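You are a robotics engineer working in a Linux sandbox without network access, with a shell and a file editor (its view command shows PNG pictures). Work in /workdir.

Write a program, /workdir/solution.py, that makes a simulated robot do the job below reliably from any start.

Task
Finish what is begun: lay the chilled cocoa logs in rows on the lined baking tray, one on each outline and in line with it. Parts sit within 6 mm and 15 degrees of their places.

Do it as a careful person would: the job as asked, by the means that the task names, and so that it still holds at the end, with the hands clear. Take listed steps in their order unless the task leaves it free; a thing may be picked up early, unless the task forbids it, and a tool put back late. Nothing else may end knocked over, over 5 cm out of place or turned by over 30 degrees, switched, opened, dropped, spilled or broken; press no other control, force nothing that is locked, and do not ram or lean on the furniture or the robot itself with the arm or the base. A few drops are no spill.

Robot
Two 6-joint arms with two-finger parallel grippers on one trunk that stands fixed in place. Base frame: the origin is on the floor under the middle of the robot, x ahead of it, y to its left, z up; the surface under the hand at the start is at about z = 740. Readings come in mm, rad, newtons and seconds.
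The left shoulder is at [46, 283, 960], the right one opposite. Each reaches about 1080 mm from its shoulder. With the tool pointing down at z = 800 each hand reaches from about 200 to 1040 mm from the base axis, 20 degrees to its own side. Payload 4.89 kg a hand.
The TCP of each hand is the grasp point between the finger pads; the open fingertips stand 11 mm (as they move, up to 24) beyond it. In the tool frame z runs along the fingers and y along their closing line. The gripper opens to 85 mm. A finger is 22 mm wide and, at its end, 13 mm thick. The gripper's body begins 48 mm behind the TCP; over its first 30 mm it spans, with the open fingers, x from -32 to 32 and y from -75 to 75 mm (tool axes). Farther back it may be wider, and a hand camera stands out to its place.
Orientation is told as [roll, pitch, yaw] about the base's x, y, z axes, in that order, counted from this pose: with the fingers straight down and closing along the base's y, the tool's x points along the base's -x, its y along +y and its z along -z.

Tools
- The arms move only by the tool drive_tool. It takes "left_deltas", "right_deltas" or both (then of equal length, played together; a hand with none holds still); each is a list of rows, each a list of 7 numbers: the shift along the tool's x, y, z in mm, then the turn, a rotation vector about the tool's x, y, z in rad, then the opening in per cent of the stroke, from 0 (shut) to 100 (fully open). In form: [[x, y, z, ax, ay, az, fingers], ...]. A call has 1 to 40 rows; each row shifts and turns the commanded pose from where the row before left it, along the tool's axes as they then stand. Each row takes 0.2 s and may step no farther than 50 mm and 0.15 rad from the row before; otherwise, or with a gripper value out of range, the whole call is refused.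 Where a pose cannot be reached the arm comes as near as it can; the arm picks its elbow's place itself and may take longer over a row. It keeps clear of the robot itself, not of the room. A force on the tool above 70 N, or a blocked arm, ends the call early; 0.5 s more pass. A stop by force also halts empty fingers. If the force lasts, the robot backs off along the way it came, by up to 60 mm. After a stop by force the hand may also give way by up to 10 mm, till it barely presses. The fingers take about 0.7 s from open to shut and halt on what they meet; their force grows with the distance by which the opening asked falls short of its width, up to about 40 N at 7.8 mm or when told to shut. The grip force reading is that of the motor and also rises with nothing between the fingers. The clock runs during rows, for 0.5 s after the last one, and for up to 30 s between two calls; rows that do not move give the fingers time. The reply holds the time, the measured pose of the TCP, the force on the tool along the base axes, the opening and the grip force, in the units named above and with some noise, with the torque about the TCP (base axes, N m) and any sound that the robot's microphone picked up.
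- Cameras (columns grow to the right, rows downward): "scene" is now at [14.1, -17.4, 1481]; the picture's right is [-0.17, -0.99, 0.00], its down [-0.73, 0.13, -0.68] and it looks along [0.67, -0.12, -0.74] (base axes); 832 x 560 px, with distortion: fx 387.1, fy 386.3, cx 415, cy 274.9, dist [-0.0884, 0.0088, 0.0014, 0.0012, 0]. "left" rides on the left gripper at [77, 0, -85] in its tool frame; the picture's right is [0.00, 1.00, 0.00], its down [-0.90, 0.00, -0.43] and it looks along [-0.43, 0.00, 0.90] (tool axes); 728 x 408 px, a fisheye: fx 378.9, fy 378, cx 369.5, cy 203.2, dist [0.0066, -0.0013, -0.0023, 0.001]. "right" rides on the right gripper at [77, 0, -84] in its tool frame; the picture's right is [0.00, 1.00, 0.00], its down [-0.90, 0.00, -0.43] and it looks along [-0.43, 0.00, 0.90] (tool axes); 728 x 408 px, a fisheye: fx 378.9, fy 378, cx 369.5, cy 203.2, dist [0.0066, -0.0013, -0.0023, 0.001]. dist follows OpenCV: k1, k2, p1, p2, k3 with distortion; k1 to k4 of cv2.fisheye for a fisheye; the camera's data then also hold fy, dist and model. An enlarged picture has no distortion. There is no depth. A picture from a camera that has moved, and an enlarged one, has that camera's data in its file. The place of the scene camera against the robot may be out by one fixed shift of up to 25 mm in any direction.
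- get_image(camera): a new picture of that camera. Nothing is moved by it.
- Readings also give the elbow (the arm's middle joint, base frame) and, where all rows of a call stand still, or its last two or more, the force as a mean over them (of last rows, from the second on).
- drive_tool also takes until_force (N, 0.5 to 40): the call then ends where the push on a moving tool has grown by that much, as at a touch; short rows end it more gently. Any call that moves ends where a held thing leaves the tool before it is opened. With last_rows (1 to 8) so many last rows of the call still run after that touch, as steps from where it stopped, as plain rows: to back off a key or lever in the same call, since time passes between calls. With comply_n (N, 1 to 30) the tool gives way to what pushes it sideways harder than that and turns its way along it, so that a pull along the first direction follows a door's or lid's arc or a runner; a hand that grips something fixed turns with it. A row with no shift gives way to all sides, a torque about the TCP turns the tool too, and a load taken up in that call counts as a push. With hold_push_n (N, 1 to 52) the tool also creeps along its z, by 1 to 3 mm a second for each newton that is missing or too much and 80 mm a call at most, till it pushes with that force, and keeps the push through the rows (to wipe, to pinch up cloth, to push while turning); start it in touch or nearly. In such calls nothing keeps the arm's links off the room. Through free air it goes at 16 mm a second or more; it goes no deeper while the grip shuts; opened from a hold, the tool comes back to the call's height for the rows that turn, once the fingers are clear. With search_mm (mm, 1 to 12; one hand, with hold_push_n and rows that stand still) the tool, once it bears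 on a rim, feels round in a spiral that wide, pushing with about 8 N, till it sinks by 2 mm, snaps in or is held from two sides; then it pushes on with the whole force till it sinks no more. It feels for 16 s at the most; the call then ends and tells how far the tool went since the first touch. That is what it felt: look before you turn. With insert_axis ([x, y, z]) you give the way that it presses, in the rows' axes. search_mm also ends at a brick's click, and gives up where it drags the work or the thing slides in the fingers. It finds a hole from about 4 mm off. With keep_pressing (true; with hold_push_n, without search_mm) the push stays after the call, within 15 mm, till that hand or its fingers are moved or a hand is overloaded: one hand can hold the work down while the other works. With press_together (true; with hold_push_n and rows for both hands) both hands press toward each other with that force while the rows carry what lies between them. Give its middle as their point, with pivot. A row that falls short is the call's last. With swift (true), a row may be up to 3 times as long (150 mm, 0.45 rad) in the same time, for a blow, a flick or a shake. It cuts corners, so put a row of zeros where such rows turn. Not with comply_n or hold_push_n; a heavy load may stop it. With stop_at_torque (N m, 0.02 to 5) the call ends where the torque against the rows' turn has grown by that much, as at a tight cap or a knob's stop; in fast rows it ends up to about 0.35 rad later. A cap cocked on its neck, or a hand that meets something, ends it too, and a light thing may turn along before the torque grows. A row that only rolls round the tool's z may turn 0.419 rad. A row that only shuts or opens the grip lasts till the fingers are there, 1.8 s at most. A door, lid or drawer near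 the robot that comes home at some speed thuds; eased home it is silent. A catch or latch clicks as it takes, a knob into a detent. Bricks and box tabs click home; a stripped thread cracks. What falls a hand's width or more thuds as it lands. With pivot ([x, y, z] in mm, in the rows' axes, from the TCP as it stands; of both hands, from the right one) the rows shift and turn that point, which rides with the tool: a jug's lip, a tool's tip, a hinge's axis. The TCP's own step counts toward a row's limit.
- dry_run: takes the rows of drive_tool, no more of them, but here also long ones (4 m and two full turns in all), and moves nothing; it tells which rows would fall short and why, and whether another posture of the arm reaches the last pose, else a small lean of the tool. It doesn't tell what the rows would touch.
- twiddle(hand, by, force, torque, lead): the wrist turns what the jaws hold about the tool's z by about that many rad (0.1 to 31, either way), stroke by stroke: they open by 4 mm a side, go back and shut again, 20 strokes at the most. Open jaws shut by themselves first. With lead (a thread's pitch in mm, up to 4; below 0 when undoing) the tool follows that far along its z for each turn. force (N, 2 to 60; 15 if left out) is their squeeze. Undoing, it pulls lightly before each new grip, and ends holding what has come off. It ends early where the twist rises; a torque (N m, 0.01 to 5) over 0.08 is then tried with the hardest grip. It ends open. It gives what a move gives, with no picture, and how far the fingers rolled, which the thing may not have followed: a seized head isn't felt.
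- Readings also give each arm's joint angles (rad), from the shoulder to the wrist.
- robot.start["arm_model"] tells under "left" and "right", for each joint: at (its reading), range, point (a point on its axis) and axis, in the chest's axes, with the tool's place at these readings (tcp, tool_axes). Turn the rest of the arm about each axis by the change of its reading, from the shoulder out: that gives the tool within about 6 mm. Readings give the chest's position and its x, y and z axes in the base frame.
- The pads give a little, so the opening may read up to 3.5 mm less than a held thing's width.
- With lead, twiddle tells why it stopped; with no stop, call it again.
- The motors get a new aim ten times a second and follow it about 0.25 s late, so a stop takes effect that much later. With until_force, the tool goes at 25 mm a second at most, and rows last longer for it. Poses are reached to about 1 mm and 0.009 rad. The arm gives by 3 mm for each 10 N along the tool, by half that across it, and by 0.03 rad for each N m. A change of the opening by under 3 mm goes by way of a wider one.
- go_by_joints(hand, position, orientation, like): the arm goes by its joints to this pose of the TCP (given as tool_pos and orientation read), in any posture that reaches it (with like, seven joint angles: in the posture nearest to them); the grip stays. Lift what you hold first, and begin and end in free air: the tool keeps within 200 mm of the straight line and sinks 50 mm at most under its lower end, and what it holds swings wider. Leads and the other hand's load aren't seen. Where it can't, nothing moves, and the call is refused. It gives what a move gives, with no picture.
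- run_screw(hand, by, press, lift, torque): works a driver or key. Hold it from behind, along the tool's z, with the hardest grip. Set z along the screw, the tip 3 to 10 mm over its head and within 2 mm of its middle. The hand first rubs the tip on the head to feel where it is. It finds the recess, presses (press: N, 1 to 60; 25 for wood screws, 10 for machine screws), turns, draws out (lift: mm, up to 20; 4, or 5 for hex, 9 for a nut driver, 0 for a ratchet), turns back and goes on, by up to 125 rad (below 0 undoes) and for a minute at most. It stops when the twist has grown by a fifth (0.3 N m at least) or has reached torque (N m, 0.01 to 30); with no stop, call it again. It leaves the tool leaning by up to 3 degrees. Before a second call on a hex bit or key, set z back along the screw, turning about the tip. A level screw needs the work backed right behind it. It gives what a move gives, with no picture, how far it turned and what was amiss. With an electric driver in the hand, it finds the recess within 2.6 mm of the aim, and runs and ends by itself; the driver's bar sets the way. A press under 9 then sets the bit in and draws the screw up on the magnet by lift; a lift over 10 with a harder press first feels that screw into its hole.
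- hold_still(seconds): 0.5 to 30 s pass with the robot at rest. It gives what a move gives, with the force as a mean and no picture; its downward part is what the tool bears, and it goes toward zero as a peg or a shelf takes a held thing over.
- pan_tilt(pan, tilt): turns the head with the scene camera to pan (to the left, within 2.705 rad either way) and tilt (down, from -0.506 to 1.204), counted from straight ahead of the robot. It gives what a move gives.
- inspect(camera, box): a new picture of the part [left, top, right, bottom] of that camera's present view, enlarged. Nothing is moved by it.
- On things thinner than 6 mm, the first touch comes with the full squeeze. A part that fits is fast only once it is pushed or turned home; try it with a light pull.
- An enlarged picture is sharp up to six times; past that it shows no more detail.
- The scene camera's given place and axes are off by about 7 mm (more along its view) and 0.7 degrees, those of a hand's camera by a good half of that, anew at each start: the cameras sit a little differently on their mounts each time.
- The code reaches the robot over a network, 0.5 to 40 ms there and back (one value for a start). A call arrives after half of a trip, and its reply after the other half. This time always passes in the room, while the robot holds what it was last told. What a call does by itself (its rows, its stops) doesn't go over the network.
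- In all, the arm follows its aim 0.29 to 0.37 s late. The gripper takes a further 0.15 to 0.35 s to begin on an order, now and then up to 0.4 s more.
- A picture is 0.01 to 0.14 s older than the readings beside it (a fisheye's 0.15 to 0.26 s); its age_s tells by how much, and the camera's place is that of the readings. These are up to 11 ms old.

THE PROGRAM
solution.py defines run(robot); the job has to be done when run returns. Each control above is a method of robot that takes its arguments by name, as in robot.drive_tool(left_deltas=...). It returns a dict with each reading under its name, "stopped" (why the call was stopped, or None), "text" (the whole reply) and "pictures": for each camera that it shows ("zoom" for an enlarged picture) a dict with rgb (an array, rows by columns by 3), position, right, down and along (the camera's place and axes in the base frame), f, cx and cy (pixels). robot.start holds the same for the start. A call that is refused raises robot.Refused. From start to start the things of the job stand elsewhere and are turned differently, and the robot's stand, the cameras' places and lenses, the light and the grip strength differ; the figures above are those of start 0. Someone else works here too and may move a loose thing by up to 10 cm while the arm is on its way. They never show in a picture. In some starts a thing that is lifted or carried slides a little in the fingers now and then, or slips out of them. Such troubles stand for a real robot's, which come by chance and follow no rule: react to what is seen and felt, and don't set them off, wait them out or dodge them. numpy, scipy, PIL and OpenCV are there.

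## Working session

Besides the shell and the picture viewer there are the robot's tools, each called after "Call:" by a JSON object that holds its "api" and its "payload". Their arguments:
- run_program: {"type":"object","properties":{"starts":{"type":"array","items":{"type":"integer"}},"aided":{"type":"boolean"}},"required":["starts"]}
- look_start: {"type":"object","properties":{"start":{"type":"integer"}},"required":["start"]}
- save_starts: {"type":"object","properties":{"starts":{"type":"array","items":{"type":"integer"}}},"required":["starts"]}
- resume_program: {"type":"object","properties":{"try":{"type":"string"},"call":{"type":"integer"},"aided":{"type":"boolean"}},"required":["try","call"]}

Start 0 reads:
t: 0.0
left_tool_pos: [639.5, 226.8, 980.3]
left_orientation: [0.0, 0.0, 0.0]
left_contact_force: [0.9, 0.1, 0.0]
left_wrist_torque: [0.02, 0.0, 0.04]
left_gripper_width: 85.5
left_finger_force: 0.1
left_joint angles: [0.101, 0.312, 0.0, 1.628, 1.941, 1.571, 0.101]
left_elbow: [188.8, 399.5, 1361.9]
right_tool_pos: [608.9, -423.8, 1072.0]
right_orientation: [0.0, 0.0, 0.0]
right_contact_force: [1.1, 0.1, 0.5]
right_wrist_torque: [0.01, 0.01, 0.0]
right_gripper_width: 85.2
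right_finger_force: 0.0
right_joint angles: [-0.253, 0.108, 0.0, 1.639, 1.747, 1.571, -0.253]
right_elbow: [103.5, -424.6, 1380.5]
chest position: [0.0, 0.0, 960.0]
chest axes: [[1.0, 0.0, 0.0], [0.0, 1.0, 0.0], [0.0, 0.0, 1.0]]
head pan, tilt: [-0.173, 0.829]
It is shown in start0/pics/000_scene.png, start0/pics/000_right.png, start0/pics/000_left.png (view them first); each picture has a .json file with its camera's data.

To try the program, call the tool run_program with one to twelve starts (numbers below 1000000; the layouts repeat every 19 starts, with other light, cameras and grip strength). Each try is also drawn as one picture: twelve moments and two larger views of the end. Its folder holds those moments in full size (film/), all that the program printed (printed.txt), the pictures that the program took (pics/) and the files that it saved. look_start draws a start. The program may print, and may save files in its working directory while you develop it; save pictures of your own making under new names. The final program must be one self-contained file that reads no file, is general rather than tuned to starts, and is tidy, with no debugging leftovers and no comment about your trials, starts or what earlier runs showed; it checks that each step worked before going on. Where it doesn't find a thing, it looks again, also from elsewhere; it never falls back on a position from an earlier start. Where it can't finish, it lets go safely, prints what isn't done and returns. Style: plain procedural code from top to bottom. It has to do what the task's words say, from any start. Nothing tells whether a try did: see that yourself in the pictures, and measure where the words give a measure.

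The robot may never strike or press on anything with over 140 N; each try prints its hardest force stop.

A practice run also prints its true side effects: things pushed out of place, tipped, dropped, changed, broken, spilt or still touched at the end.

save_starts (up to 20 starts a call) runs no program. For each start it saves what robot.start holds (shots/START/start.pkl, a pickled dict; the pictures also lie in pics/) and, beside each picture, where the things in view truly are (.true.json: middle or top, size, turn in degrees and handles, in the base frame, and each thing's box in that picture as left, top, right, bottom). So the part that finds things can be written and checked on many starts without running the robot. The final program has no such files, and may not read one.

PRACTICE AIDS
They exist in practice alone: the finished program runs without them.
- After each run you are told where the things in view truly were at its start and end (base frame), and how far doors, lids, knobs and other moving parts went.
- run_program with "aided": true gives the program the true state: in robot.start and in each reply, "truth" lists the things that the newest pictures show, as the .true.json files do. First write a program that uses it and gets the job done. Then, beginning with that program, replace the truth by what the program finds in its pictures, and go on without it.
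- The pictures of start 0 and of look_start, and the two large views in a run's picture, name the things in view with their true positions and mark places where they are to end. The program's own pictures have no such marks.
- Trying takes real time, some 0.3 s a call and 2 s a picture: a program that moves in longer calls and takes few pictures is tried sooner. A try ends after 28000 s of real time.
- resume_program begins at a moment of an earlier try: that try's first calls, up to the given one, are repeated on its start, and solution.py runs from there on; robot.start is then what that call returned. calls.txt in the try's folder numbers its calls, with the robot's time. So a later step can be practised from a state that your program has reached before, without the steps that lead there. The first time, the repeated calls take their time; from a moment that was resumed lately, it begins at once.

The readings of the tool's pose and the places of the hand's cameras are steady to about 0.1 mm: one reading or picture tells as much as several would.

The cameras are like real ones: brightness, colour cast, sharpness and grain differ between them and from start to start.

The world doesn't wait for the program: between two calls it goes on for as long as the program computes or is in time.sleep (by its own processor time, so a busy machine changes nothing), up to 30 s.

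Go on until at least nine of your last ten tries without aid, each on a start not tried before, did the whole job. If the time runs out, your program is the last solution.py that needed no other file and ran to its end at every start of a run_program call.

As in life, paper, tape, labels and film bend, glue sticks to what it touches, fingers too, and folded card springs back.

```bash
cd /workdir; ls -laR . | head -50; cat start0/pics/*.json
```

```text
.:
total 16
drwxr-xr-x  4 agent agent 4096 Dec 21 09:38 .
drwxr-xr-x 22 root  root  4096 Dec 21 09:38 ..
drwxr-xr-x  2 agent agent 4096 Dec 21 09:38 pics
drwxr-xr-x  3 agent agent 4096 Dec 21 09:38 start0

./pics:
total 8
drwxr-xr-x 2 agent agent 4096 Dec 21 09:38 .
drwxr-xr-x 4 agent agent 4096 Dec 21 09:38 ..

./start0:
total 12
drwxr-xr-x 3 agent agent 4096 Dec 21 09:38 .
drwxr-xr-x 4 agent agent 4096 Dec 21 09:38 ..
drwxr-xr-x 2 agent agent 4096 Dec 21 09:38 pics

./start0/pics:
total 1416
drwxr-xr-x 2 agent agent   4096 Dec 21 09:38 .
drwxr-xr-x 3 agent agent   4096 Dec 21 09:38 ..
-rw-r--r-- 1 agent agent    269 Jan  1  1970 000_left.json
-rw-r--r-- 1 agent agent 418758 Jan  1  1970 000_left.png
-rw-r--r-- 1 agent agent    270 Jan  1  1970 000_right.json
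-rw-r--r-- 1 agent agent 401769 Jan  1  1970 000_right.png
-rw-r--r-- 1 agent agent    273 Jan  1  1970 000_scene.json
-rw-r--r-- 1 agent agent 599808 Jan  1  1970 000_scene.png
{"position": [562.7, 227.1, 1065.6], "right": [0.0003, 1.0, 0.0009], "down": [0.9027, -0.0007, 0.4303], "along": [0.4303, 0.0007, -0.9027], "f": 378.9, "cx": 369.5, "cy": 203.2, "fy": 378.0, "dist": [0.0066, -0.0013, -0.0023, 0.001], "model": "fisheye", "age_s": 0.212}{"position": [531.5, -422.9, 1156.9], "right": [0.0004, 1.0, 0.0012], "down": [0.9025, -0.0009, 0.4309], "along": [0.4309, 0.0009, -0.9025], "f": 378.9, "cx": 369.5, "cy": 203.2, "fy": 378.0, "dist": [0.0066, -0.0013, -0.0023, 0.001], "model": "fisheye", "age_s": 0.204}{"position": [14.1, -17.4, 1481.0], "right": [-0.1711, -0.9853, 0.0], "down": [-0.7269, 0.1262, -0.675], "along": [0.6651, -0.1155, -0.7378], "f": 387.1, "cx": 415.0, "cy": 274.9, "fy": 386.3, "dist": [-0.0884, 0.0088, 0.0014, 0.0012, 0], "model": "radial", "age_s": 0.102}
```

View /workdir/start0/pics/000_scene.png

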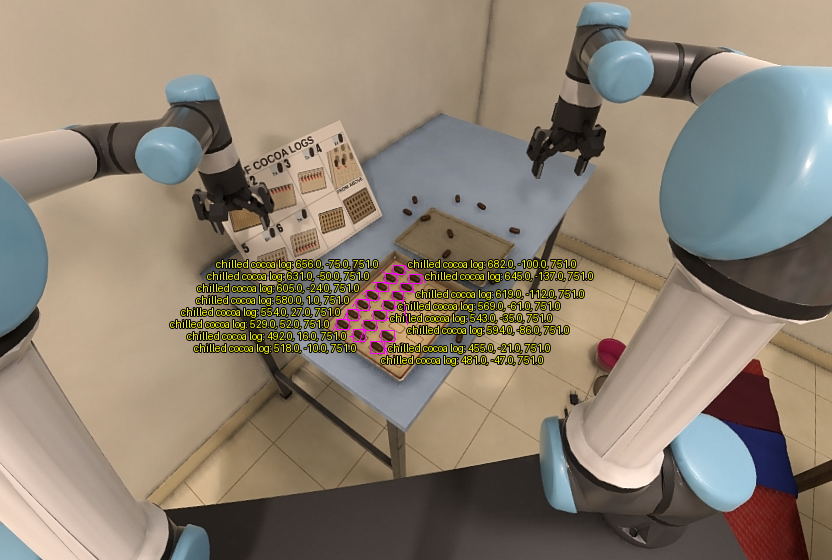

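View /workdir/start0/pics/000_right.png

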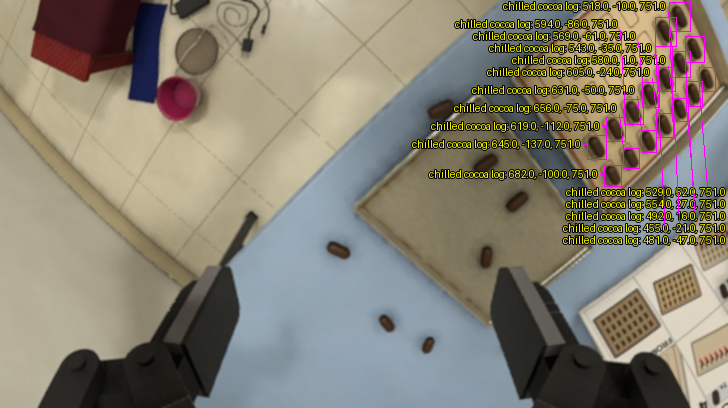

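View /workdir/start0/pics/000_left.png

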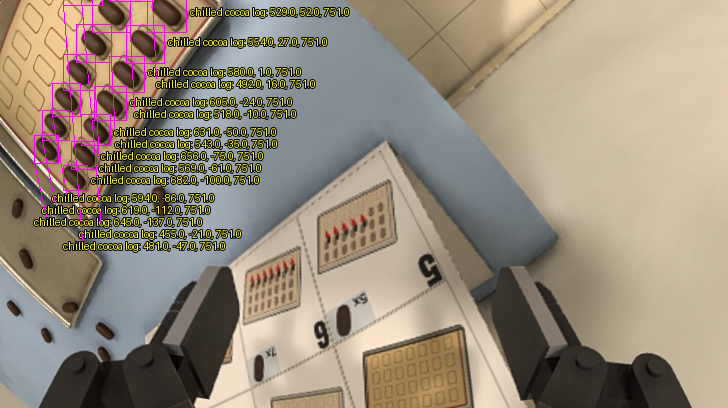

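Call:
{"api": "save_starts", "payload": {"starts": [0,1,2,3,4,5,6,7,8,9,10,11,12,13,14,15,16,17,18]}}

```text
shots/0: start.pkl, pics/000_scene.true.json, pics/000_right.true.json, pics/000_left.true.json
shots/1: start.pkl, pics/000_scene.true.json, pics/000_right.true.json, pics/000_left.true.json
shots/2: start.pkl, pics/000_scene.true.json, pics/000_right.true.json, pics/000_left.true.json
shots/3: start.pkl, pics/000_scene.true.json, pics/000_right.true.json, pics/000_left.true.json
shots/4: start.pkl, pics/000_scene.true.json, pics/000_right.true.json, pics/000_left.true.json
shots/5: start.pkl, pics/000_scene.true.json, pics/000_right.true.json, pics/000_left.true.json
shots/6: start.pkl, pics/000_scene.true.json, pics/000_right.true.json, pics/000_left.true.json
shots/7: start.pkl, pics/000_scene.true.json, pics/000_right.true.json, pics/000_left.true.json
shots/8: start.pkl, pics/000_scene.true.json, pics/000_right.true.json, pics/000_left.true.json
shots/9: start.pkl, pics/000_scene.true.json, pics/000_right.true.json, pics/000_left.true.json
shots/10: start.pkl, pics/000_scene.true.json, pics/000_right.true.json, pics/000_left.true.json
shots/11: start.pkl, pics/000_scene.true.json, pics/000_right.true.json, pics/000_left.true.json
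shots/12: start.pkl, pics/000_scene.true.json, pics/000_right.true.json, pics/000_left.true.json
shots/13: start.pkl, pics/000_scene.true.json, pics/000_right.true.json, pics/000_left.true.json
shots/14: start.pkl, pics/000_scene.true.json, pics/000_right.true.json, pics/000_left.true.json
shots/15: start.pkl, pics/000_scene.true.json, pics/000_right.true.json, pics/000_left.true.json
shots/16: start.pkl, pics/000_scene.true.json, pics/000_right.true.json, pics/000_left.true.json
shots/17: start.pkl, pics/000_scene.true.json, pics/000_right.true.json, pics/000_left.true.json
shots/18: start.pkl, pics/000_scene.true.json, pics/000_right.true.json, pics/000_left.true.json
```

```bash
cd /workdir; ls -R shots | head -40; nproc; free -g; python3 -c "import cv2,scipy,numpy,sys;print(cv2.__version__,scipy.__version__,numpy.__version__,sys.version)"; pip list 2>/dev/null | head -50
```

```text
shots:
0
1
10
11
12
13
14
15
16
17
18
2
3
4
5
6
7
8
9

shots/0:
pics
start.pkl

shots/0/pics:
000_left.json
000_left.png
000_left.true.json
000_right.json
000_right.png
000_right.true.json
000_scene.json
000_scene.png
000_scene.true.json

shots/1:
pics
start.pkl

2
               total        used        free      shared  buff/cache   available
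Mem:               3           0           3           0           0           3
Swap:              0           0           0
4.12.0 1.16.1 2.3.5 3.13.15 (main, Aug  5 2026, 12:25:43) [GCC 15.3.0]
```

```bash
cd /workdir; cat shots/0/pics/000_scene.true.json; echo; python3 -c "
import pickle
s=pickle.load(open('shots/0/start.pkl','rb'))
for k,v in s.items():
    if k=='pictures':
        for c,p in v.items(): print(c,{a:(b if a!='rgb' else b.shape) for a,b in p.items()})
    else: print(k,repr(v))
"
```

```text
{"time_s": 0.0, "things": [{"name": "chilled cocoa log", "centre": [529.0, 52.0, 751.0], "size": [16.0, 32.0, 15.0], "yaw": -45.0, "tilt": 0, "foot_top_z": [744.0, 759.0], "box": [336, 319, 349, 329]}, {"name": "chilled cocoa log", "centre": [554.0, 27.0, 751.0], "size": [16.0, 32.0, 15.0], "yaw": -45.0, "tilt": 0, "foot_top_z": [744.0, 759.0], "box": [347, 309, 358, 320]}, {"name": "chilled cocoa log", "centre": [580.0, 1.0, 751.0], "size": [16.0, 32.0, 15.0], "yaw": -45.0, "tilt": 0, "foot_top_z": [744.0, 759.0], "box": [356, 299, 369, 310]}, {"name": "chilled cocoa log", "centre": [605.0, -24.0, 751.0], "size": [16.0, 32.0, 15.0], "yaw": -45.0, "tilt": 0, "foot_top_z": [744.0, 759.0], "box": [366, 290, 378, 300]}, {"name": "chilled cocoa log", "centre": [631.0, -50.0, 751.0], "size": [16.0, 32.0, 15.0], "yaw": -45.0, "tilt": 0, "foot_top_z": [744.0, 759.0], "box": [376, 282, 388, 291]}, {"name": "chilled cocoa log", "centre": [656.0, -75.0, 751.0], "size": [16.0, 32.0, 15.0], "yaw": -45.0, "tilt": 0, "foot_top_z": [744.0, 759.0], "box": [385, 273, 396, 283]}, {"name": "chilled cocoa log", "centre": [682.0, -100.0, 751.0], "size": [16.0, 32.0, 15.0], "yaw": -45.0, "tilt": 0, "foot_top_z": [744.0, 759.0], "box": [393, 265, 404, 274]}, {"name": "chilled cocoa log",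 "centre": [492.0, 16.0, 751.0], "size": [16.0, 32.0, 15.0], "yaw": -45.0, "tilt": 0, "foot_top_z": [744.0, 759.0], "box": [353, 329, 365, 341]}, {"name": "chilled cocoa log", "centre": [518.0, -10.0, 751.0], "size": [16.0, 32.0, 15.0], "yaw": -45.0, "tilt": 0, "foot_top_z": [744.0, 759.0], "box": [363, 320, 376, 330]}, {"name": "chilled cocoa log", "centre": [543.0, -35.0, 751.0], "size": [16.0, 32.0, 15.0], "yaw": -45.0, "tilt": 0, "foot_top_z": [744.0, 759.0], "box": [373, 310, 386, 320]}, {"name": "chilled cocoa log", "centre": [569.0, -61.0, 751.0], "size": [16.0, 32.0, 15.0], "yaw": -45.0, "tilt": 0, "foot_top_z": [744.0, 759.0], "box": [383, 300, 394, 310]}, {"name": "chilled cocoa log", "centre": [594.0, -86.0, 751.0], "size": [16.0, 32.0, 15.0], "yaw": -45.0, "tilt": 0, "foot_top_z": [744.0, 759.0], "box": [392, 291, 403, 300]}, {"name": "chilled cocoa log", "centre": [619.0, -112.0, 751.0], "size": [16.0, 32.0, 15.0], "yaw": -45.0, "tilt": 0, "foot_top_z": [744.0, 759.0], "box": [400, 283, 412, 291]}, {"name": "chilled cocoa log", "centre": [645.0, -137.0, 751.0], "size": [16.0, 32.0, 15.0], "yaw": -45.0, "tilt": 0, "foot_top_z": [744.0, 759.0], "box": [409, 274, 421, 283]}, {"name": "chilled cocoa log", "centre": [455.0, -21.0, 751.0], "size": [16.0, 32.0, 15.0], "yaw": -45.0, "tilt": 0, "foot_top_z": [744.0, 759.0], "box": [370, 341, 384, 353]}, {"name": "chilled cocoa log", "centre": [481.0, -47.0, 751.0], "size": [16.0, 32.0, 15.0], "yaw": -45.0, "tilt": 0, "foot_top_z": [744.0, 759.0], "box": [381, 330, 394, 341]}]}
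stopped None
text 't: 0.0\nleft_tool_pos: [639.5, 226.8, 980.3]\nleft_orientation: [0.0, 0.0, 0.0]\nleft_contact_force: [0.9, 0.1, 0.0]\nleft_wrist_torque: [0.02, 0.0, 0.04]\nleft_gripper_width: 85.5\nleft_finger_force: 0.1\nleft_joint angles: [0.101, 0.312, 0.0, 1.628, 1.941, 1.571, 0.101]\nleft_elbow: [188.8, 399.5, 1361.9]\nright_tool_pos: [608.9, -423.8, 1072.0]\nright_orientation: [0.0, 0.0, 0.0]\nright_contact_force: [1.1, 0.1, 0.5]\nright_wrist_torque: [0.01, 0.01, 0.0]\nright_gripper_width: 85.2\nright_finger_force: 0.0\nright_joint angles: [-0.253, 0.108, 0.0, 1.639, 1.747, 1.571, -0.253]\nright_elbow: [103.5, -424.6, 1380.5]\nchest position: [0.0, 0.0, 960.0]\nchest axes: [[1.0, 0.0, 0.0], [0.0, 1.0, 0.0], [0.0, 0.0, 1.0]]\nhead pan, tilt: [-0.173, 0.829]'
t 0.0
left_tool_pos [639.5, 226.8, 980.3]
left_orientation [0.0, 0.0, 0.0]
left_contact_force [0.9, 0.1, 0.0]
left_wrist_torque [0.02, 0.0, 0.04]
left_gripper_width 85.5
left_finger_force 0.1
left_joint angles [0.101, 0.312, 0.0, 1.628, 1.941, 1.571, 0.101]
left_elbow [188.8, 399.5, 1361.9]
right_tool_pos [608.9, -423.8, 1072.0]
right_orientation [0.0, 0.0, 0.0]
right_contact_force [1.1, 0.1, 0.5]
right_wrist_torque [0.01, 0.01, 0.0]
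right_gripper_width 85.2
right_finger_force 0.0
right_joint angles [-0.253, 0.108, 0.0, 1.639, 1.747, 1.571, -0.253]
right_elbow [103.5, -424.6, 1380.5]
chest position [0.0, 0.0, 960.0]
chest axes [[1.0, 0.0, 0.0], [0.0, 1.0, 0.0], [0.0, 0.0, 1.0]]
head pan, tilt [-0.173, 0.829]
scene {'position': array([  14.1,  -17.4, 1481. ]), 'right': array([-0.1711, -0.9853,  0.    ]), 'down': array([-0.7269,  0.1262, -0.675 ]), 'along': array([ 0.6651, -0.1155, -0.7378]), 'f': 387.1, 'cx': 415.0, 'cy': 274.9, 'fy': 386.3, 'dist': array([-0.0884,  0.0088,  0.0014,  0.0012,  0.    ]), 'model': 'radial', 'age_s': 0.102, 'rgb': (560, 832, 3)}
right {'position': array([ 531.5, -422.9, 1156.9]), 'right': array([4.0e-04, 1.0e+00, 1.2e-03]), 'down': array([ 9.025e-01, -9.000e-04,  4.309e-01]), 'along': array([ 4.309e-01,  9.000e-04, -9.025e-01]), 'f': 378.9, 'cx': 369.5, 'cy': 203.2, 'fy': 378.0, 'dist': array([ 0.0066, -0.0013, -0.0023,  0.001 ]), 'model': 'fisheye', 'age_s': 0.204, 'rgb': (408, 728, 3)}
left {'position': array([ 562.7,  227.1, 1065.6]), 'right': array([3.e-04, 1.e+00, 9.e-04]), 'down': array([ 9.027e-01, -7.000e-04,  4.303e-01]), 'along': array([ 4.303e-01,  7.000e-04, -9.027e-01]), 'f': 378.9, 'cx': 369.5, 'cy': 203.2, 'fy': 378.0, 'dist': array([ 0.0066, -0.0013, -0.0023,  0.001 ]), 'model': 'fisheye', 'age_s': 0.212, 'rgb': (408, 728, 3)}
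arm_model {'left': {'at': [0.10053, 0.31206, 0.0, 1.62892, 1.94081, 1.5708, 0.10053], 'range': [[-2.96706, 2.96706], [-1.65806, 1.95477], [0.0, 0.0], [0.03491, 2.86234], [-1.15192, 4.76475], [-2.96706, 2.96706], [-3.05433, 3.05433]], 'point': [[60.0, 420.0, 0.0], [46.1, 282.7, 0.0], [46.1, 282.7, 0.0], [189.1, 399.9, 404.5], [552.7, 363.2, 262.7], [540.0, 236.9, 262.7], [639.5, 226.8, 162.7]], 'axis': [[0.0, 0.0, -1.0], [0.1004, 0.9949, 0.0], [0.0, 0.0, 0.0], [0.1004, 0.9949, 0.0], [-0.1004, -0.9949, 0.0], [0.9949, -0.1004, 0.0], [0.0, 0.0001, 1.0]], 'slides': [False, False, False, False, False, False, False], 'tcp': [639.5, 226.8, 20.6], 'tool_axes': [[-1.0, 0.0, 0.0], [0.0, 1.0, -0.0001], [0.0, -0.0001, -1.0]]}, 'right': {'at': [-0.25342, 0.10873, 0.0, 1.63799, 1.74742, 1.57062, -0.25325], 'range': [[-2.96706, 2.96706], [-1.65806, 1.95477], [0.0, 0.0], [0.03491, 2.86234], [-1.15192, 4.76475], [-2.96706, 2.96706], [-3.05433, 3.05433]], 'point': [[60.0, -420.0, 0.0], [94.6, -286.4, 0.0], [94.6, -286.4, 0.0], [106.4, -424.8, 422.5], [480.0, -521.6, 353.9], [511.9, -398.6, 353.9], [608.8, -423.7, 253.9]], 'axis': [[0.0, 0.0, 1.0], [0.2507, 0.9681, 0.0], [0.0, 0.0, 0.0], [0.2507, 0.9681, 0.0], [-0.2507, -0.9681, 0.0], [-0.9681, 0.2507, -0.0007], [0.0007, 0.0001, -1.0]], 'slides': [False, False, False, False, False, False, False], 'tcp': [608.9, -423.7, 111.9], 'tool_axes': [[-1.0, 0.0001, -0.0007], [0.0001, 1.0, 0.0001], [0.0007, 0.0001, -1.0]]}}
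```

```bash
cd /workdir; python3 -c "
from PIL import Image
for k in range(0,19,4):
    im=Image.new('RGB',(1664,1120))
    for j in range(4):
        if k+j<19: im.paste(Image.open(f'shots/{k+j}/pics/000_scene.png'),((j%2)*832,(j//2)*560))
    im.save(f'pics/m{k}.png')
"
```

```text
(no output)
```

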